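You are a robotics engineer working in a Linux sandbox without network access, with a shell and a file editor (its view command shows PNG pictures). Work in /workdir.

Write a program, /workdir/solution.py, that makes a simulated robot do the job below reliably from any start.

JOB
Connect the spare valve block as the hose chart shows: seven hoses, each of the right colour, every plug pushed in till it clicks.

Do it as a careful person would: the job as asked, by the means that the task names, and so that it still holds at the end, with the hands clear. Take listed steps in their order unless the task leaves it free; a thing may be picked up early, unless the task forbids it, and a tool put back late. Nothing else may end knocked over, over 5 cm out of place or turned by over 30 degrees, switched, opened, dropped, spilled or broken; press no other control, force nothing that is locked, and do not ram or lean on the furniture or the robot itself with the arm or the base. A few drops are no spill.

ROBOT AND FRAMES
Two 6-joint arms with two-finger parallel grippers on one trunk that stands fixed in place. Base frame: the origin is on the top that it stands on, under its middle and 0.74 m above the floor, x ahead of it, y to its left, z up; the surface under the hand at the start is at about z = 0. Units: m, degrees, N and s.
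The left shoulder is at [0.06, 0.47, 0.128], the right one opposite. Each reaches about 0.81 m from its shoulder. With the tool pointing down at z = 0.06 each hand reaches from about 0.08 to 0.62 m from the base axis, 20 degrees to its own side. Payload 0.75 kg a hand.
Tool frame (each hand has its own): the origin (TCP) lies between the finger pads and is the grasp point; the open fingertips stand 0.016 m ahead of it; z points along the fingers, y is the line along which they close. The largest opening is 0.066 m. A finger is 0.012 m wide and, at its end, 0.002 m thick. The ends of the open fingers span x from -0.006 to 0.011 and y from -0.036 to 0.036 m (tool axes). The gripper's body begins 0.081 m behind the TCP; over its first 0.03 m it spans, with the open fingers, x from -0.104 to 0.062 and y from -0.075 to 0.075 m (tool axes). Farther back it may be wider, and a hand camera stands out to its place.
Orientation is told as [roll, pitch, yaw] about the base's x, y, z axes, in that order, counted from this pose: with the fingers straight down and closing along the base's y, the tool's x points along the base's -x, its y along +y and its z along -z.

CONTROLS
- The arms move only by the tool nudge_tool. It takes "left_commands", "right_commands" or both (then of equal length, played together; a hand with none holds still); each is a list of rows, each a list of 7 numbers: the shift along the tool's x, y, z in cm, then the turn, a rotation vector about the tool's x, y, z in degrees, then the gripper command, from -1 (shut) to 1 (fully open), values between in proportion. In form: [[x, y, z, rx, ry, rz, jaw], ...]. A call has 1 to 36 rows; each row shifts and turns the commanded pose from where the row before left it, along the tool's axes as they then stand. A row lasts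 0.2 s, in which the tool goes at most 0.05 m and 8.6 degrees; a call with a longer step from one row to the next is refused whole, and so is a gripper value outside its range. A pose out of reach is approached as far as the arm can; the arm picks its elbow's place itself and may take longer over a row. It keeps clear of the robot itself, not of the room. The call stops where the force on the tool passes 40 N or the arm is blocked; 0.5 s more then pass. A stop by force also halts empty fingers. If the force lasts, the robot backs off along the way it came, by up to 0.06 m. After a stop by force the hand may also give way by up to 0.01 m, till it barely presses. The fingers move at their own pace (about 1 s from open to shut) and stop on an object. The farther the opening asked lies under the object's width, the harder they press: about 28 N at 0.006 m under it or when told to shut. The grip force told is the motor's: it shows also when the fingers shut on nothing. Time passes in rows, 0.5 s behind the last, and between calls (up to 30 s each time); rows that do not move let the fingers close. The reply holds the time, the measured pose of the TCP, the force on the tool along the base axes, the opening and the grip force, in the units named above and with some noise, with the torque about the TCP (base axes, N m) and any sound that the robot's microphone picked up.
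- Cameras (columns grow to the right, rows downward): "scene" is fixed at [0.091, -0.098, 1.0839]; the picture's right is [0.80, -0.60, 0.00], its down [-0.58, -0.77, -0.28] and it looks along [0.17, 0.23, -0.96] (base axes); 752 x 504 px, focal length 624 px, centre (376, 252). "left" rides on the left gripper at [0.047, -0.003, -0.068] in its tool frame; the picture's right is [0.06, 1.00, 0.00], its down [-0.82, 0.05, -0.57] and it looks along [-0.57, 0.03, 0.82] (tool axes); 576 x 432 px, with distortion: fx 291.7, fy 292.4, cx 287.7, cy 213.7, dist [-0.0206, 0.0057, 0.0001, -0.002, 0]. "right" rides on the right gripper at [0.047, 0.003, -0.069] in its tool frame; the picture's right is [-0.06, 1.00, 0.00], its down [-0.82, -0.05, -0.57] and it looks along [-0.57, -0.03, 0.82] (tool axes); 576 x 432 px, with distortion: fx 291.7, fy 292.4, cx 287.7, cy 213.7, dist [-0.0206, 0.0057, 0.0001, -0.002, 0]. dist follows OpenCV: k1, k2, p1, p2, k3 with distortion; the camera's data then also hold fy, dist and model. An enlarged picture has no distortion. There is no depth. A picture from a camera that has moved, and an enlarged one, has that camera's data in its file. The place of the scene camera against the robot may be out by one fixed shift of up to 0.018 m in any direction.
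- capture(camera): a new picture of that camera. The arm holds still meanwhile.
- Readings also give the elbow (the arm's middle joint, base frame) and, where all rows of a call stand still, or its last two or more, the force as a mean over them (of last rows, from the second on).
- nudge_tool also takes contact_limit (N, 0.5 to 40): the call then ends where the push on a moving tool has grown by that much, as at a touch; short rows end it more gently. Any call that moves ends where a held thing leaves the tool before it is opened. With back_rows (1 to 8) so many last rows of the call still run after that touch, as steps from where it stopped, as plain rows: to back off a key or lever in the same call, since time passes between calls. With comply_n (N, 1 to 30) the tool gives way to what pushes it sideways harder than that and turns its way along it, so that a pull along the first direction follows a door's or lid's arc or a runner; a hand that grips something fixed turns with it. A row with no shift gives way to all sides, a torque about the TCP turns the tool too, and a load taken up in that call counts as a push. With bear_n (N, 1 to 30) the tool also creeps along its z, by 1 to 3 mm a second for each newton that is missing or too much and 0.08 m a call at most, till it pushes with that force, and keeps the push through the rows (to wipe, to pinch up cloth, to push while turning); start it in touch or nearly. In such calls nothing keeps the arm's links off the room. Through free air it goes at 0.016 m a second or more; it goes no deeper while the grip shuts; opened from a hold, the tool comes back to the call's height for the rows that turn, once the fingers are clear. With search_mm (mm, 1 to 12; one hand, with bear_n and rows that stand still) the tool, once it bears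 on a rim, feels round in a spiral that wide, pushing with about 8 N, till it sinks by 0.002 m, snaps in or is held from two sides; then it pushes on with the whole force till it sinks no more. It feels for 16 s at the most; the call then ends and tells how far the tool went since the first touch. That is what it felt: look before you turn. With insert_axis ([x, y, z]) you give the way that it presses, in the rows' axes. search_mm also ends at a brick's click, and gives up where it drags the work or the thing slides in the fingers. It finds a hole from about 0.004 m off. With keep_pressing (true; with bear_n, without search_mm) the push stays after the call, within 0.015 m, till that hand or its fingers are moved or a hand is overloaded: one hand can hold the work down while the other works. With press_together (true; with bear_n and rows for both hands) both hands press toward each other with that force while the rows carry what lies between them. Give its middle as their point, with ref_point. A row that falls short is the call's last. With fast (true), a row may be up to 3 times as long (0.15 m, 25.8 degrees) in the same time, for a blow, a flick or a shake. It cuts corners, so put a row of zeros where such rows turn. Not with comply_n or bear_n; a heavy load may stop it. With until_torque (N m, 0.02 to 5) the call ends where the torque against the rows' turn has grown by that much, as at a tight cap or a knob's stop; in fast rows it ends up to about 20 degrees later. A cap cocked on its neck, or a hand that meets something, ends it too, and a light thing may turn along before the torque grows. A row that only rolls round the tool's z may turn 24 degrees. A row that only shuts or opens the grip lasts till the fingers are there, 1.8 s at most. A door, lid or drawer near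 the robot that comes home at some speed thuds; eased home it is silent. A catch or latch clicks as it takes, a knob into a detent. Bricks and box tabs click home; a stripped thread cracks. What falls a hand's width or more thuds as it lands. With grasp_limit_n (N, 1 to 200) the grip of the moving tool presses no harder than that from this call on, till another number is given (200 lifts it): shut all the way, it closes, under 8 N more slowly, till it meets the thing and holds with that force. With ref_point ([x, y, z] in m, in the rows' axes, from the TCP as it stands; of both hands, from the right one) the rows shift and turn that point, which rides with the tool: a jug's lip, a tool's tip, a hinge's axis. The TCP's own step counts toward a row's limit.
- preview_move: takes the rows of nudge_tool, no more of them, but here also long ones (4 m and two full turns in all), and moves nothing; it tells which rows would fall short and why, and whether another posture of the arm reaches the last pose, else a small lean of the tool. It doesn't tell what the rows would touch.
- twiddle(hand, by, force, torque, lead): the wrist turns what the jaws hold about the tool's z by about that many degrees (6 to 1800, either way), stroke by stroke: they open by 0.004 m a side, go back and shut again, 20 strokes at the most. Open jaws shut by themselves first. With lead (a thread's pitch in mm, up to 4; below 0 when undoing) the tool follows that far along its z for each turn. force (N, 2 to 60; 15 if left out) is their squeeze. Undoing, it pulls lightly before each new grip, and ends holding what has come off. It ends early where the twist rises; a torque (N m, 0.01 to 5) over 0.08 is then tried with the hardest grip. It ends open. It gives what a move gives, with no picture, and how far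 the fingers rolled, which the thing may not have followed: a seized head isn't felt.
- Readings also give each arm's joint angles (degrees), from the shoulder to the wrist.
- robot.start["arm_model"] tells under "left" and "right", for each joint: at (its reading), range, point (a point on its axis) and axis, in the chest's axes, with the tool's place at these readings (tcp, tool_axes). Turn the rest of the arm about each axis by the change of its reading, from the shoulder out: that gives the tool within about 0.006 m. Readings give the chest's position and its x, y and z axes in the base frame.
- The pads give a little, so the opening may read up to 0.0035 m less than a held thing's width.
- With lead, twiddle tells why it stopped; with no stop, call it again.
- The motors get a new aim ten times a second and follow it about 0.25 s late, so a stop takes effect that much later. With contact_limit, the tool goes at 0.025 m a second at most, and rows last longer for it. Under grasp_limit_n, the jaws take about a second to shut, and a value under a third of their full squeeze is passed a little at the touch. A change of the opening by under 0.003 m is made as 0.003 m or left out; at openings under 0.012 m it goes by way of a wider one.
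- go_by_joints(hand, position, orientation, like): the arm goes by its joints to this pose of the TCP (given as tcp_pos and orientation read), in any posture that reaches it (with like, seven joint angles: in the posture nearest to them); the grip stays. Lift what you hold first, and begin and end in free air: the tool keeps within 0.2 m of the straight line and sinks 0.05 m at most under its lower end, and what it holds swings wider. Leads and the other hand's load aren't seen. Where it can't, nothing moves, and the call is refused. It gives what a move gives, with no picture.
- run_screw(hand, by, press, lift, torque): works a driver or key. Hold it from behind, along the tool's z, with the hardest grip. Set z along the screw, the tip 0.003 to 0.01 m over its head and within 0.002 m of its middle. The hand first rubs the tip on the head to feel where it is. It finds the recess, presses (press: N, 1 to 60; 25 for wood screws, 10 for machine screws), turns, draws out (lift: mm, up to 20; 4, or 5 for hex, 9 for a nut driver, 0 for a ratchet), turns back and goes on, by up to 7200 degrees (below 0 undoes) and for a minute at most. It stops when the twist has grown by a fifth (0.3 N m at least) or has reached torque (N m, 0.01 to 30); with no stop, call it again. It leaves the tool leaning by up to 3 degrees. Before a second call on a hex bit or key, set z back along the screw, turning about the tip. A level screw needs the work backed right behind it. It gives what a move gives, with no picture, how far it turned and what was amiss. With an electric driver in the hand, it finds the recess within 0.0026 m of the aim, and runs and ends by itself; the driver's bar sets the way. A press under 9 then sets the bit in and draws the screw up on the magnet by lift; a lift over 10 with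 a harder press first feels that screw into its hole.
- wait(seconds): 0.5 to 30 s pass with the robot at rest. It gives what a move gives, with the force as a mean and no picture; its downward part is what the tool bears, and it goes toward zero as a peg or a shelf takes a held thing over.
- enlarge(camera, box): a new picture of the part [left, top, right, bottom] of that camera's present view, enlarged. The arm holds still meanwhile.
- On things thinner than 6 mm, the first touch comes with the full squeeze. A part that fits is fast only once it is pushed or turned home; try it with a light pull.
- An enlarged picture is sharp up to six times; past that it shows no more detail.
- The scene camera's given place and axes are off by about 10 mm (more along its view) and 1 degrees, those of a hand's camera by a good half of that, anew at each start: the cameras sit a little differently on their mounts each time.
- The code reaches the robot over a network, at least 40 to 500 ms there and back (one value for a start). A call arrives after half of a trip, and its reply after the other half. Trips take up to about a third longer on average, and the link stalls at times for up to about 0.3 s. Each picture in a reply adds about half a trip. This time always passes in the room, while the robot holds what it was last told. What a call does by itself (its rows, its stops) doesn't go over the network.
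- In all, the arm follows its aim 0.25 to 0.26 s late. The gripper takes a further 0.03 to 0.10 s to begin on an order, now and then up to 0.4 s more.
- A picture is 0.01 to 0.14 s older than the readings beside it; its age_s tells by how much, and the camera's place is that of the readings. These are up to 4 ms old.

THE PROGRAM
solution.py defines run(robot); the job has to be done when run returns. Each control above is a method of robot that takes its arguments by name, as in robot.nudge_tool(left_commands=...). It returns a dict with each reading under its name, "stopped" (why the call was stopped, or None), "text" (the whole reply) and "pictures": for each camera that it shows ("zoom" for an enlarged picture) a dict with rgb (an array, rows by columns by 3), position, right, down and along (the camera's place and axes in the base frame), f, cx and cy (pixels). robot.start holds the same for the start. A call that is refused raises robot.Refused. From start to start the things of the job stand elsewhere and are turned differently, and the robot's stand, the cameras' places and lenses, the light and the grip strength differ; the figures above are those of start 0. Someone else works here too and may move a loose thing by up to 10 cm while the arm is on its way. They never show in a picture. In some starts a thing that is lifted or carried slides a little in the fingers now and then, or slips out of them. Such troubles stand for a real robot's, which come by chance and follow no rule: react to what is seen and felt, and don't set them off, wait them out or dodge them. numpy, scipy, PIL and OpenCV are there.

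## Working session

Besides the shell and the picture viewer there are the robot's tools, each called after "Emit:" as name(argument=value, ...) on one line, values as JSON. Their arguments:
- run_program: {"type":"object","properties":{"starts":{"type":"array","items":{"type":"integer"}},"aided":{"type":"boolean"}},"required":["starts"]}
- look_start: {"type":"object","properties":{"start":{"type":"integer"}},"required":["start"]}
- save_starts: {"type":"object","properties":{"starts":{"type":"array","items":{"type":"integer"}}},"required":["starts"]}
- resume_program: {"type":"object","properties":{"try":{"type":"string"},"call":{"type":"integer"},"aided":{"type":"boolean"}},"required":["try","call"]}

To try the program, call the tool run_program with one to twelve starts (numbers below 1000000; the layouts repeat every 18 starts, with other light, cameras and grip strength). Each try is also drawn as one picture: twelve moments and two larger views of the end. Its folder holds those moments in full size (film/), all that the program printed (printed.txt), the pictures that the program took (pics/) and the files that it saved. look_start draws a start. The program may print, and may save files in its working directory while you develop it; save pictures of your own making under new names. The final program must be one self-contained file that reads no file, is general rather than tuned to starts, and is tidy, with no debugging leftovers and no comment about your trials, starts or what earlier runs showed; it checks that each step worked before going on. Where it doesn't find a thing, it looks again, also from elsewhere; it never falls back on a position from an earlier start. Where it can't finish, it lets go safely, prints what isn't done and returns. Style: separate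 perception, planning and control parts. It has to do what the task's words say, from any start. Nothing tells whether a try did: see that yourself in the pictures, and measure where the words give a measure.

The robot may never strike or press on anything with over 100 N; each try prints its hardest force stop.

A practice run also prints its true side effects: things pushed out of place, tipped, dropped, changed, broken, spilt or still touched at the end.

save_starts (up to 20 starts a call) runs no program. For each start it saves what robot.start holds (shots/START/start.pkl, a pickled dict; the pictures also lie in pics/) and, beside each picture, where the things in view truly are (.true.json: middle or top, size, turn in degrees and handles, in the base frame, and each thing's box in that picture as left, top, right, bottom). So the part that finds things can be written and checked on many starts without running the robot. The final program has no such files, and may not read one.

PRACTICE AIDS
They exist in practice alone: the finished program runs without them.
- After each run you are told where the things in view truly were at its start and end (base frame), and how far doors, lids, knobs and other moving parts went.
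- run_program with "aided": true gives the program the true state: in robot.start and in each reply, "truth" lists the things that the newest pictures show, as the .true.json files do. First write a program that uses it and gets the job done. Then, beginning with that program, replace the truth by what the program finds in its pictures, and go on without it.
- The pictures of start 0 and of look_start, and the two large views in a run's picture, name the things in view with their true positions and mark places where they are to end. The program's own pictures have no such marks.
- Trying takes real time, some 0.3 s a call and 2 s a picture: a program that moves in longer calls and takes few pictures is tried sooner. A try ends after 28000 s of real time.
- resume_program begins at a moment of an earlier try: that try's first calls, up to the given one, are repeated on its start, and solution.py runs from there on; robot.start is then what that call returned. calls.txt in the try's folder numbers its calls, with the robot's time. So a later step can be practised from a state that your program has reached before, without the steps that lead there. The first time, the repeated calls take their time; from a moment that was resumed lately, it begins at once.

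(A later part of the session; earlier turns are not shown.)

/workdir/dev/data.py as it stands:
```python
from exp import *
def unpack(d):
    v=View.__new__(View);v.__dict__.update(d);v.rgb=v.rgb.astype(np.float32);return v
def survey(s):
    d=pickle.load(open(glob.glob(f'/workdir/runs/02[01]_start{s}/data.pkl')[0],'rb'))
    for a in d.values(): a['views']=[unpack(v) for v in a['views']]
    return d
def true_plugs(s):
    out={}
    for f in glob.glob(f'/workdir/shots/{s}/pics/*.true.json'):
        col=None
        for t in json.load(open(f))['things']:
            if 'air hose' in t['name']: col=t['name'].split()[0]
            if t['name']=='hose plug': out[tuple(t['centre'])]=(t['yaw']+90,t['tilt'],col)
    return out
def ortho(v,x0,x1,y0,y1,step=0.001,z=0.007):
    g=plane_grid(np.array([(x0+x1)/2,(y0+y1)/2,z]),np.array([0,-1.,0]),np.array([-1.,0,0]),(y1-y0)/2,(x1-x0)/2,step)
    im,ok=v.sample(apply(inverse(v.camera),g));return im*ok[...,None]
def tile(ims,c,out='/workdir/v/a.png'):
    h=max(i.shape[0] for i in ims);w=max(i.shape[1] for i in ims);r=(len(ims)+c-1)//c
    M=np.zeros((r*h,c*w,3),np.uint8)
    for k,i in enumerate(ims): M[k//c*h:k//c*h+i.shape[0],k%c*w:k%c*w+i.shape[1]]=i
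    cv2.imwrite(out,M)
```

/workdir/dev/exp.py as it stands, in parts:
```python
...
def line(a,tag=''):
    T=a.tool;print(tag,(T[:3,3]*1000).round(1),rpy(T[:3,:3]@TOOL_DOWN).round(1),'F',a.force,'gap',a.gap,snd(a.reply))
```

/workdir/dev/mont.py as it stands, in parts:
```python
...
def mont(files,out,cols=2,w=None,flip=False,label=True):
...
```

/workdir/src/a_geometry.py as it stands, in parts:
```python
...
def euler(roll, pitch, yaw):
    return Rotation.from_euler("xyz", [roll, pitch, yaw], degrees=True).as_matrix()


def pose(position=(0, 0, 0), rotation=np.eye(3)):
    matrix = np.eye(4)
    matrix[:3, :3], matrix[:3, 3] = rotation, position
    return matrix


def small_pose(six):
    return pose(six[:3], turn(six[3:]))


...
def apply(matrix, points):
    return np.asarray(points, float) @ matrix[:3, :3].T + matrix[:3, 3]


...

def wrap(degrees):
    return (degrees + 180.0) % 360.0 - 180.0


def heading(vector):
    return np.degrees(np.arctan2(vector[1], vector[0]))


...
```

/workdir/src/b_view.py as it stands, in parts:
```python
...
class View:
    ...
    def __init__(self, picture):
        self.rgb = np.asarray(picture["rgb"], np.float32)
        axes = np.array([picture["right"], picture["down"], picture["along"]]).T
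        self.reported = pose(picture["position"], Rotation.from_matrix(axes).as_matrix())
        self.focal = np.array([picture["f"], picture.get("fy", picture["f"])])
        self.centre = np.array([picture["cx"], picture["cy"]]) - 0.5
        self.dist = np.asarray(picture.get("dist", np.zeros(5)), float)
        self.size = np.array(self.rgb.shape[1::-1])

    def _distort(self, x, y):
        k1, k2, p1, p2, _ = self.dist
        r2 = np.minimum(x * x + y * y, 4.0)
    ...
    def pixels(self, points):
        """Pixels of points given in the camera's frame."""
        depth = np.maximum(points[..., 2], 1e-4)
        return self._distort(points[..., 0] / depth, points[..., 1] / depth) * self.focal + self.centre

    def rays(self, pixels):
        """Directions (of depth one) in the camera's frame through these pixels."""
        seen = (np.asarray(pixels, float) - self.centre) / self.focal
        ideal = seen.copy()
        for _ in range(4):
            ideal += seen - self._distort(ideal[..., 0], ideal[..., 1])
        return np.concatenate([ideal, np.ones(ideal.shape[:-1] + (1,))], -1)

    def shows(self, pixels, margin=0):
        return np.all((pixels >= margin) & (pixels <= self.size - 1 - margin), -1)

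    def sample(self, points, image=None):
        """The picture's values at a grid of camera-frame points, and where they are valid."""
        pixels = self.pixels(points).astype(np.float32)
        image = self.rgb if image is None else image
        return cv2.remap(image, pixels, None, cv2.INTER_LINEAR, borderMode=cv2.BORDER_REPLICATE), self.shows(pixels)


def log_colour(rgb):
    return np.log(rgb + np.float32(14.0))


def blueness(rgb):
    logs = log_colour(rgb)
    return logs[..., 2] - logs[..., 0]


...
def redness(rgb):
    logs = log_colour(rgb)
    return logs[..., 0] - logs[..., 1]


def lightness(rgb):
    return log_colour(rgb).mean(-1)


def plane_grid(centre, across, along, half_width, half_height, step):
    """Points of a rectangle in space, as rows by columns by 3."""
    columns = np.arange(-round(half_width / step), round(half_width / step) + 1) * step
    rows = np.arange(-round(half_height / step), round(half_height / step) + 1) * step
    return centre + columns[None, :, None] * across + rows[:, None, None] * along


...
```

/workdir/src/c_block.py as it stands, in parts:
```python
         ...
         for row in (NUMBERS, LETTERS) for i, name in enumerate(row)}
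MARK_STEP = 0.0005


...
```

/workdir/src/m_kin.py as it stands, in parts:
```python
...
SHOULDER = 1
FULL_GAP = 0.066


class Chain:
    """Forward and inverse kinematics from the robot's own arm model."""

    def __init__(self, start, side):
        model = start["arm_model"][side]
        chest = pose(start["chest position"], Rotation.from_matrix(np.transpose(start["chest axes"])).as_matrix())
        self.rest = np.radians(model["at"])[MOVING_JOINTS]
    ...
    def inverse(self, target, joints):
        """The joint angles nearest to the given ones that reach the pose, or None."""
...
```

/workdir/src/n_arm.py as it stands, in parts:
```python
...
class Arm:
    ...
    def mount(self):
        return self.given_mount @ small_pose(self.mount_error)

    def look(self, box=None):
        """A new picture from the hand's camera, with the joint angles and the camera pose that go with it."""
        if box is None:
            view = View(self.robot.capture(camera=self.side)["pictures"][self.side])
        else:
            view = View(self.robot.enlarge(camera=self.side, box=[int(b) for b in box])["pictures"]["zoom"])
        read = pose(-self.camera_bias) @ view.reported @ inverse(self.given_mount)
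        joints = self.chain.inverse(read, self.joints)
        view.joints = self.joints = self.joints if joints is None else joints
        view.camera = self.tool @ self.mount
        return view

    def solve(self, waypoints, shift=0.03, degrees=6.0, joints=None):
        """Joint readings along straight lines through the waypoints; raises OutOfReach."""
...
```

View /workdir/v/a.png

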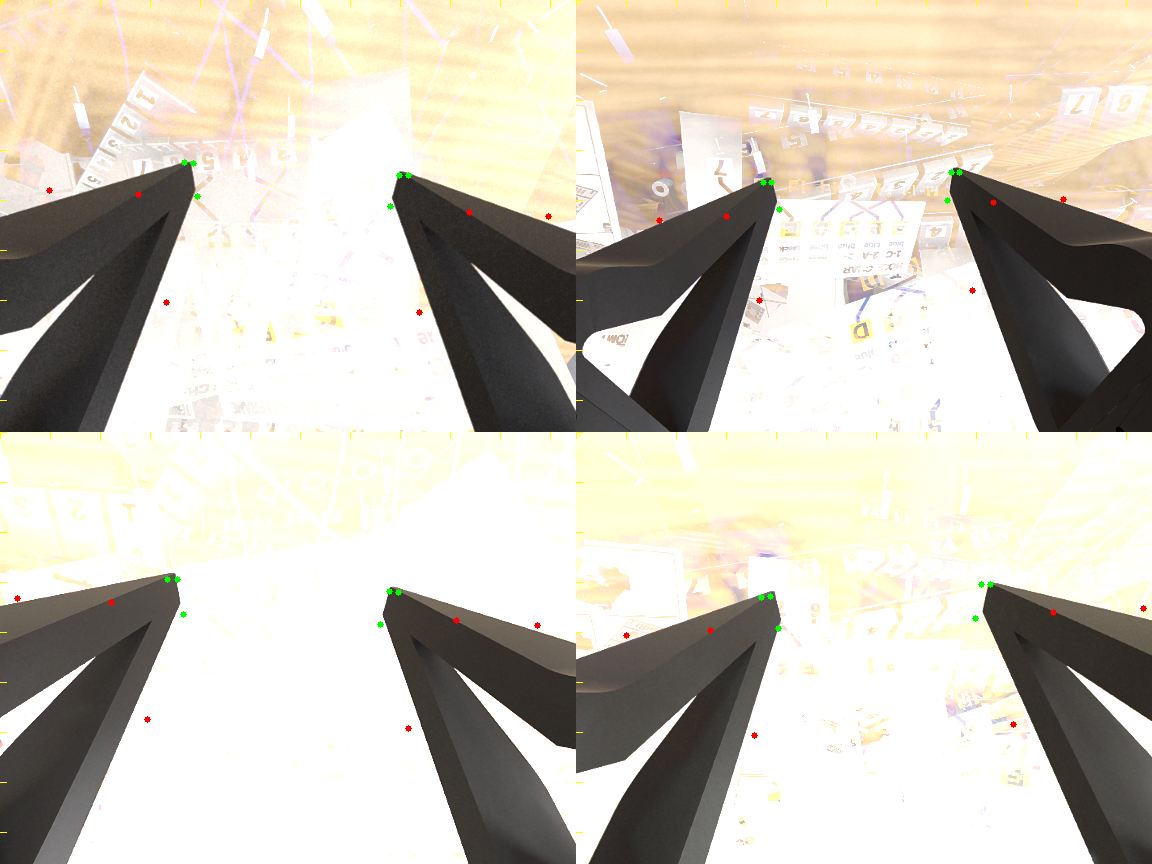

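```bash
cd /workdir/dev && cat > t7.py <<'E'
from data import *
def tips(views,mount):
    v=views[0];img=cv2.GaussianBlur(np.max([lightness(w.rgb) for w in views],0),(0,0),0.6);out=[]
    for sg in (-1,1):
        p=v.pixels(apply(inverse(mount),[0,0.034*sg,0.016])).astype(int)
        x0,y0=p[0]-40,p[1]-45
        w=cv2.resize(img[y0:y0+90,x0:x0+80],None,fx=4,fy=4,interpolation=cv2.INTER_CUBIC)
        lo,hi=np.percentile(w,[8,75]);dark=(w<np.log((np.exp(lo)+np.exp(hi))/2-0.15*(np.exp(hi)-np.exp(lo)))).astype(np.uint8)
        dark=cv2.morphologyEx(dark,cv2.MORPH_OPEN,np.ones((7,7),np.uint8))
        n,lab=cv2.connectedComponents(dark);k=np.argmax(np.bincount(lab.ravel())[1:])+1
        ys,xs=np.nonzero(lab==k);pts=(np.c_[xs,ys]+.5)/4-.5+[x0,y0]
        out.append((pts[np.argmax(-sg*pts[:,0])],pts[np.argmin(pts[:,1])],hi-lo))
    return out
E=[]
for s in range(18):
  d=survey(s)
  for side in ('left','right'):
    a=d[side];arm=a['arm'];mount=arm['given_mount']@small_pose(arm['mount_error']);v=a['views'][0]
    t=tips(a['views'][:a['n']]+a['views'][-3:],mount);row=[]
    for sg,(inner,top,c) in zip((-1,1),t):
        def hit(px):
            r=mount[:3,:3]@v.rays(px);return mount[:3,3]+r*(0.016-mount[2,3])/r[2]
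        row+=[hit(inner)[0],hit(inner)[1],hit(top)[0],hit(top)[1]]
    E.append(np.array(row)*1000);print(s,side,E[-1].round(1),round(t[0][2],1),round(t[1][2],1))
print(np.median(E,0),np.std(E,0))
E
python t7.py
```

```text
0 left [ -1.5 -33.4   6.9 -35.2  -1.4  33.    7.6  33.2] 1.0 1.5
0 right [ -0.9 -32.9   8.3 -33.9  -1.   33.    8.2  33.4] 1.1 1.5
1 left [ -2.1 -34.6   7.  -36.2  -2.2  32.3   7.1  32.4] 1.0 1.5
1 right [ -1.9 -32.6   7.6 -33.4  -1.6  33.8   7.4  34.2] 1.1 1.5
2 left [ -1.3 -33.    8.  -35.   -0.9  34.2   8.3  34.2] 1.0 1.5
2 right [ -2.2 -32.5   7.4 -33.6  -1.5  34.    7.7  34.2] 1.1 1.5
3 left [ -2.5 -33.8   6.4 -35.5  -2.   32.5   7.4  32.5] 1.1 1.5
3 right [ -1.8 -33.1   8.1 -34.7  -1.3  33.1   7.9  33.7] 1.2 1.5
4 left [ -1.9 -33.5   7.2 -35.2  -2.3  33.    6.7  33.2] 1.1 1.5
4 right [ -1.8 -32.6   7.3 -33.8  -2.1  34.    7.3  34.3] 1.0 1.5
5 left [ -1.9 -33.4   7.4 -34.7  -2.1  33.3   7.4  33.5] 1.0 1.4
5 right [ -1.7 -32.    7.7 -33.2  -0.9  34.5   8.1  35.2] 1.1 1.4
6 left [ -0.9 -33.3   8.1 -35.4  -1.6  32.5   7.5  32.7] 1.2 1.5
6 right [ -0.7 -32.7   8.3 -33.5  -1.6  33.2   7.5  34.1] 1.1 1.6
7 left [ -1.1 -33.5   8.  -35.5  -1.6  32.7   7.7  32.9] 1.1 1.4
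7 right [ -1.9 -31.6   7.9 -32.6  -2.7  34.8   6.6  35.3] 1.2 1.5
8 left [ -1.5 -33.9   7.6 -35.4  -1.8  32.8   7.3  32.9] 1.1 1.5
8 right [ -2.3 -33.2   7.1 -34.7  -1.8  33.3   7.2  34.1] 1.1 1.5
9 left [ -1.6 -34.1   7.2 -35.8  -2.1  32.5   6.7  32.7] 1.0 1.6
9 right [ -2.  -32.3   7.6 -33.5  -1.3  34.3   7.9  35. ] 1.1 1.5
10 left [ -2.1 -34.8   6.7 -36.4  -2.3  31.9   6.8  32.2] 1.1 1.5
10 right [ -2.2 -33.3   7.4 -34.8  -1.8  33.5   7.7  33.9] 1.0 1.5
11 left [ -1.9 -33.7   7.4 -35.4  -2.3  33.    7.1  33. ] 1.0 1.6
11 right [ -1.2 -32.1   8.2 -33.5  -2.2  34.    7.1  34.6] 0.9 1.5
12 left [ -1.4 -33.7   7.3 -35.8  -2.2  32.7   6.9  32.8] 1.0 1.5
12 right [ -2.2 -33.4   7.6 -34.4  -2.3  34.5   7.4  35. ] 1.1 1.6
13 left [ -1.8 -33.6   6.7 -35.4  -2.1  32.7   6.9  33. ] 1.1 1.4
13 right [ -2.2 -32.7   7.5 -33.7  -1.4  34.    8.   34.1] 1.1 1.4
14 left [ -1.9 -34.2   7.  -36.2  -2.4  32.4   7.2  32.5] 1.1 1.5
14 right [ -1.3 -33.3   8.4 -34.1  -0.7  33.7   8.5  34.2] 1.1 1.4
15 left [ -1.4 -33.9   7.1 -35.2  -3.2  32.7   6.   33. ] 1.0 1.5
15 right [ -2.8 -32.8   7.6 -34.3  -1.   33.4   8.2  33.7] 1.1 1.4
16 left [ -1.8 -33.5   7.2 -35.   -3.   32.8   6.5  33.1] 1.1 1.4
16 right [ -2.9 -32.2   6.5 -33.2  -2.1  34.8   7.   34.9] 1.1 1.5
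17 left [ -0.8 -33.1   7.3 -35.2  -1.6  32.6   7.7  32.9] 1.1 1.4
17 right [ -2.7 -32.5   6.9 -33.6  -1.9  35.    7.5  35.3] 1.1 1.4
[ -1.8424 -33.2854   7.3953 -34.769   -1.8869  33.1289   7.3819  33.5897] [0.5366 0.7183 0.5115 0.9764 0.5684 0.7973 0.5442 0.8975]
```

```bash
cd /workdir && python - <<'E'
import re
s=open('src/b_view.py').read()
s=s.replace('''        self.size = np.array(self.rgb.shape[1::-1])
''','''        self.size = np.array(self.rgb.shape[1::-1])
        self.camera = self.reported
        self.hidden = np.zeros(self.rgb.shape[:2], np.uint8)
''')
s=s.replace('''    def sample(self, points, image=None):''','''    def hide(self, corners):
        """Mark the outline of a convex body, its corners given in the camera's frame, as hiding what lies behind."""
        points = (corners[:, None, None] + np.linspace(0, 1, 9)[:, None] * (corners - corners[:, None])[:, :, None])
        points = points[points[..., 2] > 0.01]
        if len(points):
            pixels = np.clip(points[:, :2] / points[:, 2:] * self.focal + self.centre, -3e4, 3e4)
            cv2.fillConvexPoly(self.hidden, cv2.convexHull(np.round(pixels).astype(np.int32)), 1)

    def sample(self, points, image=None):''')
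s=s.replace('''        return cv2.remap(image, pixels, None, cv2.INTER_LINEAR, borderMode=cv2.BORDER_REPLICATE), self.shows(pixels)
''','''        hidden = cv2.remap(self.hidden, pixels, None, cv2.INTER_NEAREST, borderValue=1)
        values = cv2.remap(image, pixels, None, cv2.INTER_LINEAR, borderMode=cv2.BORDER_REPLICATE)
        return values, (hidden == 0) & (points[..., 2] > 0.01)
''')
open('src/b_view.py','w').write(s)
s=open('src/a_geometry.py').read()
s=s.replace('''def wrap(degrees):''','''def box_corners(xs, ys, zs):
    return np.array(list(itertools.product(xs, ys, zs)), float)


def ramp(values, zero, one):
    return np.clip((values - zero) / (one - zero), 0, 1)


def wrap(degrees):''')
open('src/a_geometry.py','w').write(s)
s=open('src/c_block.py').read()
s=s.replace('''MARK_STEP = 0.0005
''','''BLOCK_PARTS = [box_corners((-0.009, 0.09), (-0.143, 0.143), (-0.034, -0.029)),
               box_corners((0.0, 0.08), (-0.131, 0.131), (-0.034, 0.016)),
               box_corners((0.0, 0.08), (-0.12, 0.12), (0.0, 0.03)),
               box_corners((0.0555, 0.08), (-0.123, 0.123), (0.0, 0.096))]
MARK_STEP = 0.0005
''')
open('src/c_block.py','w').write(s)
s=open('src/m_kin.py').read()
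s=s.replace('''FULL_GAP = 0.066
''','''FULL_GAP = 0.066


def finger_corners(gap, side):
    """A convex body that encloses one finger, in the tool's frame."""
    tip = box_corners((-0.003, 0.0085), (-0.001, 0.003), [0.017])
    root = box_corners((-0.025, 0.025), (-0.001, 0.04), [-0.06])
    return (np.vstack([tip, root]) + [0, gap / 2, 0]) * [1, side, 1]
''')
open('src/m_kin.py','w').write(s)
s=open('src/n_arm.py').read()
s=s.replace('''        view.camera = self.tool @ self.mount
''','''        view.camera = self.tool @ self.mount
        for side in (-1, 1):
            view.hide(apply(inverse(self.mount), finger_corners(self.gap, side)))
''')
open('src/n_arm.py','w').write(s)
s=open('dev/data.py').read()
s=s.replace('''    for a in d.values(): a['views']=[unpack(v) for v in a['views']]
''','''    for a in d.values():
        a['views']=[unpack(v) for v in a['views']];arm=a['arm'];a['mount']=mount=arm['given_mount']@small_pose(arm['mount_error'])
        for v in a['views']:
            v.hidden=np.zeros(v.rgb.shape[:2],np.uint8)
            for sg in (-1,1): v.hide(apply(inverse(mount),finger_corners(0.066,sg)))
''')
open('dev/data.py','w').write(s)
E
cd dev; cat > t7.py <<'E'
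from data import *
d=survey(3);ims=[]
for side in ('left','right'):
    a=d[side]
    for v in [a['views'][1],a['views'][a['n']+(1 if side=='left' else 0)],a['views'][-1]]:
        for b in BLOCK_PARTS: v.hide(apply(inverse(v.camera)@a['block'],b))
        im=bgr(v);c,_=cv2.findContours(v.hidden,cv2.RETR_LIST,cv2.CHAIN_APPROX_NONE);cv2.drawContours(im,c,-1,(0,255,0),1);ims.append(im)
mont(ims,'/workdir/v/a.png',3,flip=True)
E
python t7.py
```

```text
(no output)
```

View /workdir/v/a.png

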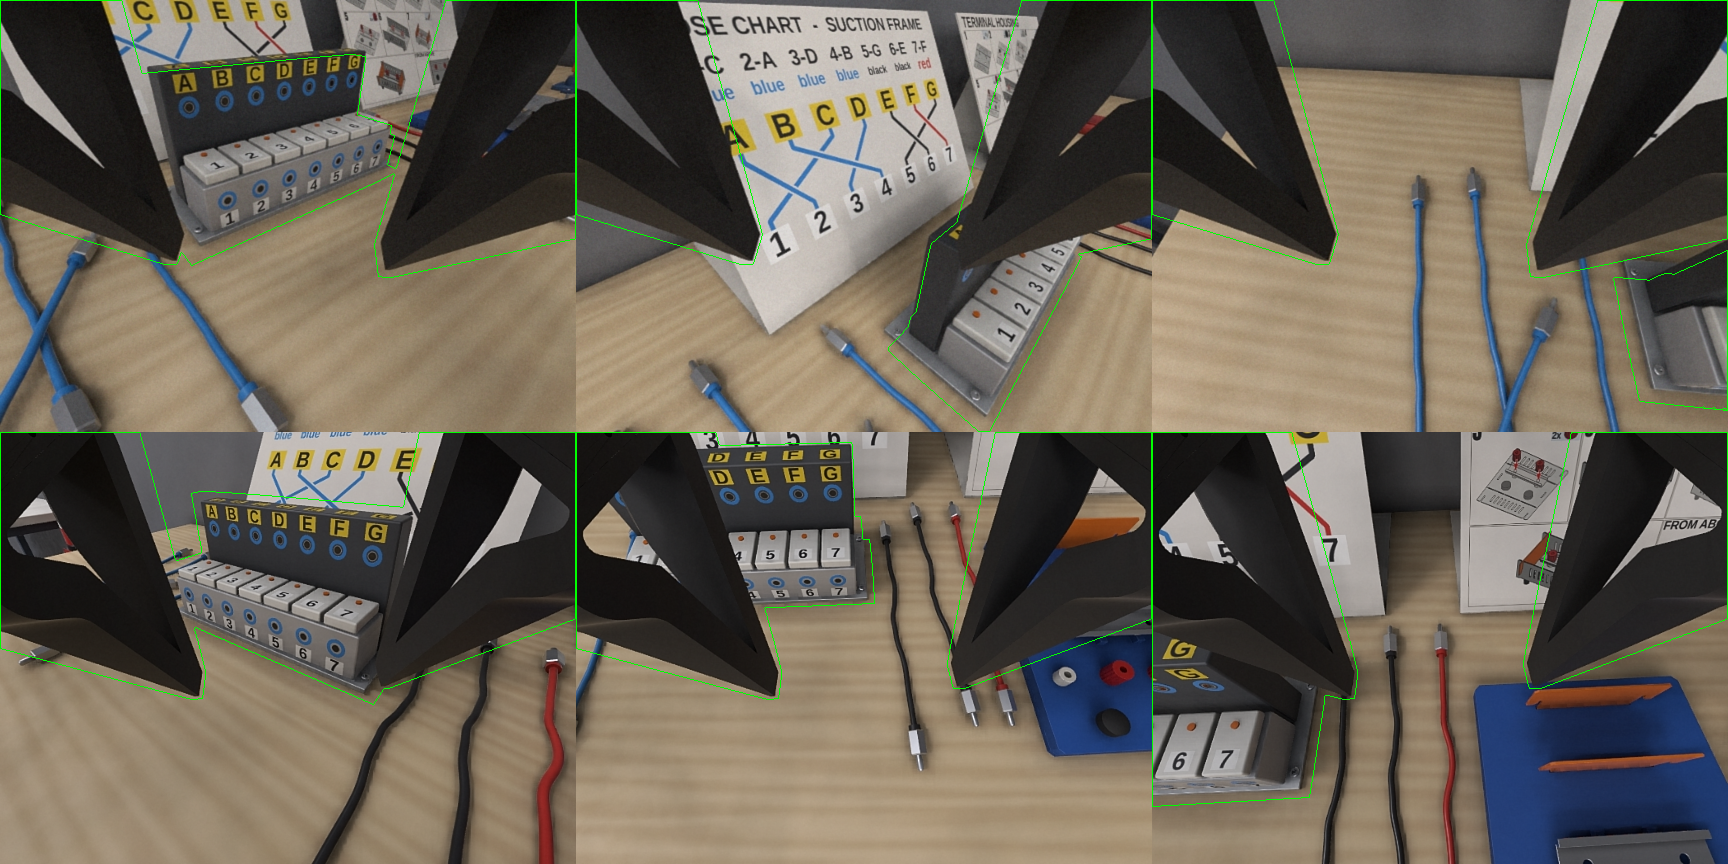

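```bash
cd /workdir && sed -i 's/box_corners((-0.009, 0.09), (-0.143, 0.143), (-0.034, -0.029))/box_corners((-0.007, 0.098), (-0.141, 0.141), (-0.034, -0.029))/; s/box_corners((0.0555, 0.08), (-0.123, 0.123), (0.0, 0.096))/box_corners((0.0555, 0.082), (-0.123, 0.123), (0.0, 0.098))/' src/c_block.py && cat > src/d_plugs.py <<'E'
# ----------------------------------------------------------------------------
# Perception: plugs and hoses on the table
# A plug's frame: origin in the middle of its hexagon, x toward the tip of its stem.
# ----------------------------------------------------------------------------

COLOURS = ("blue", "black", "red")
HOSE_LENGTH = 0.246
PLUG_HEIGHT = 0.007
CELL = 0.001


def wood_colour(view):
    """The table's log colour in this picture: the median of what looks like wood."""
    rgb = view.rgb[::4, ::4][view.hidden[::4, ::4] == 0]
    woody = (blueness(rgb) < -0.12) & (blueness(rgb) > -0.9) & (abs(redness(rgb) - 0.17) < 0.2) & (lightness(rgb) > 4.0)
    return np.median(log_colour(rgb[woody] if woody.sum() > 200 else rgb), axis=0)


def materials(view):
    """How much each pixel looks like blue, black and red hose and like bare metal, from 0 to 1."""
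    logs = cv2.GaussianBlur(log_colour(view.rgb), (0, 0), 0.6) - wood_colour(view)
    cool, warm, light = logs[..., 2] - logs[..., 0], logs[..., 0] - logs[..., 1], logs.mean(-1)
    blue, red = ramp(cool, 0.55, 0.85), ramp(warm, 0.35, 0.65)
    plain = (1 - blue) * (1 - red)
    black = ramp(light, -0.75, -1.1) * plain
    metal = np.maximum(ramp(cool, 0.08, 0.22), 0.7 * ramp(light, -0.35, -0.65)) * plain * ramp(light, -1.4, -1.0)
    return np.dstack([blue, black, red, metal]).astype(np.float32)


class TableMap:
    """A picture's materials laid out on the table, one cell to the millimetre; rows run along x."""

    def __init__(self, view, centre, reach):
        self.corner = np.asarray(centre[:2]) - round(reach / CELL) * CELL
        grid = plane_grid(np.r_[centre[:2], PLUG_HEIGHT], np.eye(3)[1], np.eye(3)[0], reach, reach, CELL)
        self.layers, seen = view.sample(apply(inverse(view.camera), grid), materials(view))
        rays = view.camera[:3, 3] - grid
        self.seen = seen & (rays[..., 2] > 0.42 * np.linalg.norm(rays, axis=-1))
        self.layers *= self.seen[..., None]

    def blurred(self, sigma):
        return cv2.GaussianBlur(self.layers, (0, 0), sigma / CELL)

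    def at(self, image, points):
        cells = np.clip(np.rint((points - self.corner) / CELL).astype(int), 0, len(image) - 1)
        return image[cells[..., 0], cells[..., 1]]


class Plug:
    def __init__(self, frame, colour, score):
        self.frame, self.colour, self.score = frame, colour, score

    @property
    def centre(self):
        return self.frame[:3, 3]

    @property
    def yaw(self):
        return heading(self.frame[:3, 0])


def detect_plugs(view, centre, reach):
    """Plugs that lie within reach of a place: a metal body with a hose running from one of its ends."""
    table = TableMap(view, centre, reach)
    fine, soft = table.blurred(0.0012), table.blurred(0.0025)
    hose_near = cv2.dilate(soft[..., :3].max(-1), np.ones((41, 41), np.uint8))
    spots = np.argwhere(((soft[..., 3] > 0.5) & (hose_near > 0.5) & (table.blurred(0.012)[..., 3] < 0.6))[::2, ::2])
    spots = spots * 2 * CELL + table.corner
    yaws = np.arange(0, 360, 7.5)
    axes = np.array([euler(0, 0, yaw)[:2, :2] for yaw in yaws])

    def probe(image, *offsets):
        return table.at(image, spots[None, :, None] + (np.array(offsets) * 0.001 @ axes.transpose(0, 2, 1)).swapaxes(0, 1)[:, None])
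    body = probe(soft[..., 3], (-7, 0), (0, 0), (7, 0), (0, 3), (0, -3)).mean(0)
    stem = probe(fine[..., 3], (14, 0), (18, 0)).mean(0)
    hose = probe(fine[..., :3], (-15, 0), (-20, 0), (-25, 0), (-30, 0), (-36, 0)).mean(0)
    beside_body = [probe(soft[..., 3], (-5, 14 * s), (6, 13 * s), (20, 10 * s)).mean(0) for s in (1, -1)]
    beside_hose = [probe(fine[..., :3], (-24, 9 * s), (-32, 9 * s)).mean(0) for s in (1, -1)]
    ahead = probe(fine[..., :3], (0, 0), (8, 0), (15, 0)).mean(0)
    seen = probe(table.seen, (12, 0), (0, 8), (0, -8), (-25, 7), (-25, -7)).all(0)

    def clear(sides):
        return 1 - 0.7 * np.minimum(*sides) - 0.3 * np.maximum(*sides)
    metal = (0.8 * body + 0.2 * stem) * clear(beside_body) * seen
    scores = np.sqrt(metal[..., None] * hose * clear(beside_hose) * (1 - ahead))
    plugs = []
    while scores.size and scores.max() > 0.55:
        spot, yaw, colour = np.unravel_index(np.argmax(scores), scores.shape)
        frame = pose(np.r_[spots[spot], PLUG_HEIGHT], euler(0, 0, yaws[yaw]))
        plugs.append(Plug(frame, COLOURS[colour], float(scores.max())))
        scores[np.linalg.norm((spots - spots[spot]) @ axes[yaw] / [0.022, 0.011], axis=1) < 1] = 0
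    return plugs


E
cd dev; cat > t8.py <<'E'
from data import *
import sys
def draw(im,v,p,col=(0,255,0)):
    q=v.pixels(apply(inverse(v.camera)@p.frame,[[0,0,0],[0.023,0,0]])).astype(int)
    cv2.line(im,tuple(q[0]),tuple(q[1]),col,1);cv2.circle(im,tuple(q[0]),2,col,-1);return q[0]
if __name__=='__main__':
  tot=0
  for s in range(18):
    d=survey(s);T=true_plugs(s);TP_=np.array(list(T));allp=[];t0=time.time()
    for side in ('left','right'):
        a=d[side]
        for k,v in enumerate(a['views'][-3:]):
            for b in BLOCK_PARTS: v.hide(apply(inverse(v.camera)@a['block'],b))
            for p in detect_plugs(v,v.camera[:3,3]+[0.08,0,0],0.33):
                p.src=side[0]+str(k);allp.append(p)
    groups=[]
    for p in sorted(allp,key=lambda p:-p.score):
        for g in groups:
            if np.linalg.norm(g[0].centre-p.centre)<0.022 and abs(wrap(g[0].yaw-p.yaw))<40 and g[0].colour==p.colour: g.append(p);break
        else: groups.append([p])
    print(s,len(groups),[sum(g[0].colour==c for g in groups) for c in COLOURS],'%.1fs'%(time.time()-t0),'low',[(g[0].colour,g[0].src,round(g[0].score,2),g[0].centre[:2].round(2).tolist(),round(g[0].yaw)) for g in groups if g[0].score<0.72])
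E
python t8.py
```

```text
0 16 [16, 0, 0] 0.9s low [('blue', 'l0', 0.66, [0.46, 0.24], -15), ('blue', 'l0', 0.63, [0.24, 0.39], 172), ('blue', 'l1', 0.62, [0.43, 0.34], -22), ('blue', 'l0', 0.62, [0.21, 0.32], 172), ('blue', 'l0', 0.6, [0.44, 0.19], 0), ('blue', 'l1', 0.59, [0.22, 0.4], 172), ('blue', 'l0', 0.59, [0.24, 0.17], -165), ('blue', 'l0', 0.58, [0.24, 0.26], 180)]
1 15 [15, 0, 0] 0.9s low [('blue', 'l2', 0.66, [0.78, 0.06], -45), ('blue', 'l0', 0.62, [0.54, 0.3], -8), ('blue', 'l2', 0.62, [0.75, 0.08], 158), ('blue', 'l0', 0.61, [0.44, 0.22], -60), ('blue', 'l0', 0.61, [0.46, 0.22], -15), ('blue', 'l0', 0.56, [0.49, 0.15], -8), ('blue', 'l0', 0.56, [0.56, 0.29], -15)]
2 16 [16, 0, 0] 0.8s low [('blue', 'l2', 0.72, [0.79, 0.06], -38), ('blue', 'l1', 0.67, [0.49, 0.23], 180), ('blue', 'l2', 0.65, [0.76, 0.08], 158), ('blue', 'l0', 0.64, [0.43, 0.26], 0), ('blue', 'l0', 0.62, [0.23, 0.24], -165), ('blue', 'l0', 0.6, [0.51, 0.22], 0), ('blue', 'l0', 0.6, [0.22, 0.19], -165), ('blue', 'l0', 0.59, [0.44, 0.21], 180)]
3 13 [13, 0, 0] 0.8s low [('blue', 'l0', 0.63, [0.52, 0.3], 0), ('blue', 'l0', 0.59, [0.53, 0.24], 0), ('blue', 'l0', 0.58, [0.54, 0.3], -8), ('blue', 'l0', 0.57, [0.33, 0.21], -158), ('blue', 'l0', 0.56, [0.56, 0.24], -8)]
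4 14 [10, 4, 0] 0.8s low [('black', 'l2', 0.66, [0.45, 0.54], 180), ('black', 'l2', 0.66, [0.47, 0.55], -128), ('black', 'l2', 0.65, [0.5, 0.54], 7), ('black', 'l2', 0.65, [0.51, 0.59], 53), ('blue', 'l0', 0.64, [0.5, 0.09], -53), ('blue', 'l0', 0.57, [0.24, 0.28], -173)]
5 13 [13, 0, 0] 0.8s low [('blue', 'l0', 0.62, [0.18, 0.23], -158), ('blue', 'l0', 0.61, [0.51, 0.22], -8), ('blue', 'l0', 0.6, [0.3, 0.22], -173), ('blue', 'l0', 0.58, [0.46, 0.15], -8), ('blue', 'l0', 0.57, [0.38, 0.2], 15), ('blue', 'l0', 0.57, [0.24, 0.19], 172), ('blue', 'l0', 0.57, [0.53, 0.21], -15)]
6 22 [14, 7, 1] 0.8s low [('blue', 'l2', 0.7, [0.68, 0.12], -173), ('black', 'l2', 0.7, [0.46, 0.56], -150), ('black', 'l2', 0.68, [0.49, 0.57], 60), ('blue', 'l2', 0.68, [0.8, 0.08], -30), ('blue', 'l2', 0.64, [0.76, 0.13], 0), ('black', 'l2', 0.62, [0.44, 0.54], -173), ('blue', 'l0', 0.62, [0.23, 0.25], -158), ('black', 'r2', 0.6, [0.47, -0.29], 180), ('black', 'l2', 0.59, [0.49, 0.55], -98), ('black', 'r2', 0.59, [0.51, -0.28], 15), ('blue', 'l0', 0.58, [0.43, 0.18], 172)]
7 18 [16, 2, 0] 0.8s low [('black', 'l0', 0.7, [0.2, -0.07], 172), ('blue', 'l0', 0.64, [0.26, 0.39], -165), ('blue', 'l0', 0.63, [0.5, 0.3], -15), ('blue', 'l2', 0.62, [0.78, 0.16], 180), ('blue', 'l0', 0.62, [0.25, 0.21], -165), ('blue', 'l2', 0.62, [0.61, 0.4], 7), ('black', 'l0', 0.61, [0.23, -0.07], 165), ('blue', 'l2', 0.61, [0.42, 0.36], -158), ('blue', 'l0', 0.6, [0.45, 0.24], 0), ('blue', 'l1', 0.58, [0.47, 0.41], -8)]
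8 17 [17, 0, 0] 0.7s low [('blue', 'l2', 0.72, [0.78, 0.09], -15), ('blue', 'l2', 0.71, [0.74, 0.11], 172), ('blue', 'l0', 0.65, [0.51, 0.2], -8), ('blue', 'l0', 0.63, [0.54, 0.28], 0), ('blue', 'l1', 0.61, [0.55, 0.32], -8), ('blue', 'l0', 0.6, [0.49, 0.14], -8), ('blue', 'l0', 0.59, [0.55, 0.32], -165), ('blue', 'l0', 0.58, [0.51, 0.28], -165), ('blue', 'l2', 0.57, [0.79, 0.11], 165)]
9 18 [18, 0, 0] 0.8s low [('blue', 'l0', 0.68, [0.6, 0.28], 180), ('blue', 'l1', 0.65, [0.27, 0.24], -173), ('blue', 'l0', 0.64, [0.51, 0.25], -8), ('blue', 'l0', 0.62, [0.55, 0.3], 158), ('blue', 'l0', 0.61, [0.61, 0.19], -165), ('blue', 'l1', 0.6, [0.61, 0.28], -22), ('blue', 'l0', 0.59, [0.57, 0.29], -22), ('blue', 'l0', 0.57, [0.39, 0.15], -165), ('blue', 'l1', 0.57, [0.61, 0.2], 22), ('blue', 'l0', 0.57, [0.52, 0.15], 0), ('blue', 'l1', 0.56, [0.4, 0.34], 172)]
10 20 [8, 10, 2] 0.7s low [('black', 'l2', 0.7, [0.47, 0.56], -150), ('black', 'r0', 0.67, [0.42, -0.21], 158), ('black', 'l2', 0.64, [0.5, 0.53], -15), ('black', 'r0', 0.64, [0.45, -0.21], 150), ('black', 'l2', 0.57, [0.46, 0.53], -173), ('black', 'l2', 0.56, [0.52, 0.59], 38)]
11 14 [14, 0, 0] 0.7s low [('blue', 'l0', 0.61, [0.53, 0.23], 0), ('blue', 'l0', 0.6, [0.57, 0.27], 0), ('blue', 'l0', 0.58, [0.51, 0.22], 0), ('blue', 'l1', 0.57, [0.55, 0.33], -15), ('blue', 'l0', 0.56, [0.36, 0.24], -165), ('blue', 'l0', 0.56, [0.31, 0.2], -165)]
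12 13 [13, 0, 0] 0.7s low [('blue', 'l0', 0.62, [0.23, 0.26], -150), ('blue', 'l0', 0.62, [0.58, 0.26], -8), ('blue', 'l0', 0.6, [0.37, 0.26], -173), ('blue', 'l0', 0.59, [0.53, 0.21], -8), ('blue', 'l2', 0.58, [0.43, 0.36], 15)]
13 20 [17, 3, 0] 0.8s low [('blue', 'l0', 0.69, [0.36, 0.21], 22), ('black', 'l2', 0.62, [0.48, 0.57], -150), ('black', 'l2', 0.62, [0.52, 0.59], 53), ('blue', 'l0', 0.61, [0.45, 0.25], -8), ('blue', 'l0', 0.6, [0.4, 0.21], 15), ('blue', 'l0', 0.6, [0.61, 0.25], 0), ('blue', 'l0', 0.59, [0.24, 0.24], -173), ('blue', 'l0', 0.58, [0.43, 0.22], -165), ('blue', 'l0', 0.58, [0.55, 0.22], -8), ('blue', 'l0', 0.57, [0.33, 0.2], -165), ('black', 'l1', 0.57, [0.17, 0.42], 53), ('blue', 'l0', 0.56, [0.47, 0.16], -15)]
14 13 [13, 0, 0] 0.8s low [('blue', 'l0', 0.62, [0.49, 0.26], -8), ('blue', 'l0', 0.59, [0.42, 0.14], -8), ('blue', 'l0', 0.59, [0.47, 0.2], -15), ('blue', 'l0', 0.58, [0.24, 0.2], -173), ('blue', 'l0', 0.58, [0.61, 0.23], -173)]
15 12 [12, 0, 0] 0.8s low [('blue', 'l0', 0.63, [0.54, 0.26], -8), ('blue', 'l1', 0.62, [0.38, 0.27], 7), ('blue', 'l2', 0.59, [0.63, 0.38], 15), ('blue', 'l0', 0.57, [0.51, 0.27], 172)]
16 10 [10, 0, 0] 0.7s low [('blue', 'l0', 0.64, [0.18, 0.31], 180), ('blue', 'l2', 0.62, [0.75, 0.1], -30), ('blue', 'l0', 0.61, [0.15, 0.33], 165)]
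17 17 [15, 2, 0] 0.7s low [('blue', 'l0', 0.67, [0.6, 0.31], -165), ('black', 'l1', 0.65, [0.15, 0.48], 90), ('blue', 'l0', 0.63, [0.58, 0.24], 0), ('blue', 'l1', 0.6, [0.6, 0.32], -8), ('blue', 'l0', 0.6, [0.58, 0.31], -165), ('blue', 'l0', 0.59, [0.51, 0.27], -8), ('blue', 'l0', 0.58, [0.55, 0.23], -158), ('black', 'l2', 0.57, [0.51, 0.58], 0), ('blue', 'l0', 0.56, [0.36, 0.19], -158)]/workdir/src/d_plugs.py:85: RuntimeWarning: invalid value encountered in sqrt
  scores = np.sqrt(metal[..., None] * hose * clear(beside_hose) * (1 - ahead))
```

```bash
cd /workdir && sed -i 's/scores = np.sqrt(metal\[..., None\] \* hose \* clear(beside_hose) \* (1 - ahead))/scores = np.sqrt(np.maximum(0, metal[..., None] * hose * clear(beside_hose) * (1 - ahead)))/' src/d_plugs.py && cd dev && cat > t7.py <<'E'
from t8 import *
ims=[]
for s,side,k in [(0,'left',-3),(9,'left',-2),(15,'right',-2)]:
    a=survey(s)[side];v=a['views'][k]
    for b in BLOCK_PARTS: v.hide(apply(inverse(v.camera)@a['block'],b))
    im=bgr(v);m=materials(v)
    for p in detect_plugs(v,v.camera[:3,3]+[0.08,0,0],0.33):
        q=draw(im,v,p);print(s,p.colour,p.centre,p.yaw,p.score)
    ims+=[im,bgr(m[...,[2,1,0]]*255),bgr(np.dstack([m[...,3]]*3)*255)]
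mont(ims,'/workdir/v/a.png',3,flip=True)
E
python t7.py
```

```text
0 blue [0.2152 0.2671 0.007 ] 172.5 0.9225314259529114
0 blue [0.2072 0.1711 0.007 ] -172.50000000000003 0.9066818356513977
0 blue [0.4812 0.1991 0.007 ] 7.499999999999999 0.8850414752960205
0 blue [0.4452 0.2791 0.007 ] -7.500000000000006 0.878662645816803
0 blue [0.1712 0.3291 0.007 ] 165.0 0.8764172792434692
0 blue [0.4912 0.2431 0.007 ] 0.0 0.8443094491958618
0 blue [0.4552 0.2391 0.007 ] -15.000000000000002 0.6550201773643494
0 blue [0.2432 0.3871 0.007 ] 172.5 0.6298296451568604
0 blue [0.2072 0.3151 0.007 ] 172.5 0.6229158043861389
0 blue [0.4432 0.1911 0.007 ] 0.0 0.6010413765907288
0 blue [0.2352 0.1691 0.007 ] -165.00000000000003 0.5891658663749695
0 blue [0.2412 0.2591 0.007 ] 180.0 0.5835883021354675
0 blue [0.1852 0.3171 0.007 ] 180.0 0.5509756207466125
9 blue [0.378  0.3516 0.007 ] 165.0 0.9113464951515198
9 blue [0.548  0.2516 0.007 ] 0.0 0.889552652835846
9 blue [0.268  0.1056 0.007 ] -172.50000000000003 0.652016282081604
9 blue [0.268  0.2416 0.007 ] -172.50000000000003 0.6480405926704407
9 blue [0.606  0.2816 0.007 ] -22.49999999999999 0.5994337201118469
9 blue [0.61   0.2036 0.007 ] 22.5 0.5705904364585876
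9 blue [0.398  0.3416 0.007 ] 172.5 0.5588392615318298
15 black [ 0.5193 -0.1928  0.007 ] 0.0 0.9000277519226074
15 black [ 0.2453 -0.1768  0.007 ] 172.5 0.8798345923423767
15 black [ 0.5173 -0.3648  0.007 ] -30.00000000000003 0.7301529049873352
15 red [ 0.6113 -0.2568  0.007 ] -22.49999999999999 0.6669731140136719
15 blue [ 0.3333 -0.3768  0.007 ] 75.0 0.6403923034667969
15 blue [ 0.3673 -0.4288  0.007 ] -105.00000000000001 0.6285169720649719
15 blue [ 0.3673 -0.3768  0.007 ] 105.00000000000001 0.6137216091156006
15 blue [ 0.3333 -0.4128  0.007 ] -75.00000000000003 0.6109932661056519
15 blue [ 0.2293 -0.3668  0.007 ] 59.99999999999999 0.5893721580505371
15 black [ 0.4753 -0.1968  0.007 ] -172.50000000000003 0.588341474533081
15 blue [ 0.3673 -0.3988  0.007 ] 105.00000000000001 0.5869133472442627
15 blue [ 0.2813 -0.3308  0.007 ] -37.50000000000002 0.579860508441925
15 blue [ 0.2813 -0.5248  0.007 ] -75.00000000000003 0.5616757869720459
15 red [ 0.5733 -0.2488  0.007 ] -22.49999999999999 0.5598670244216919
```

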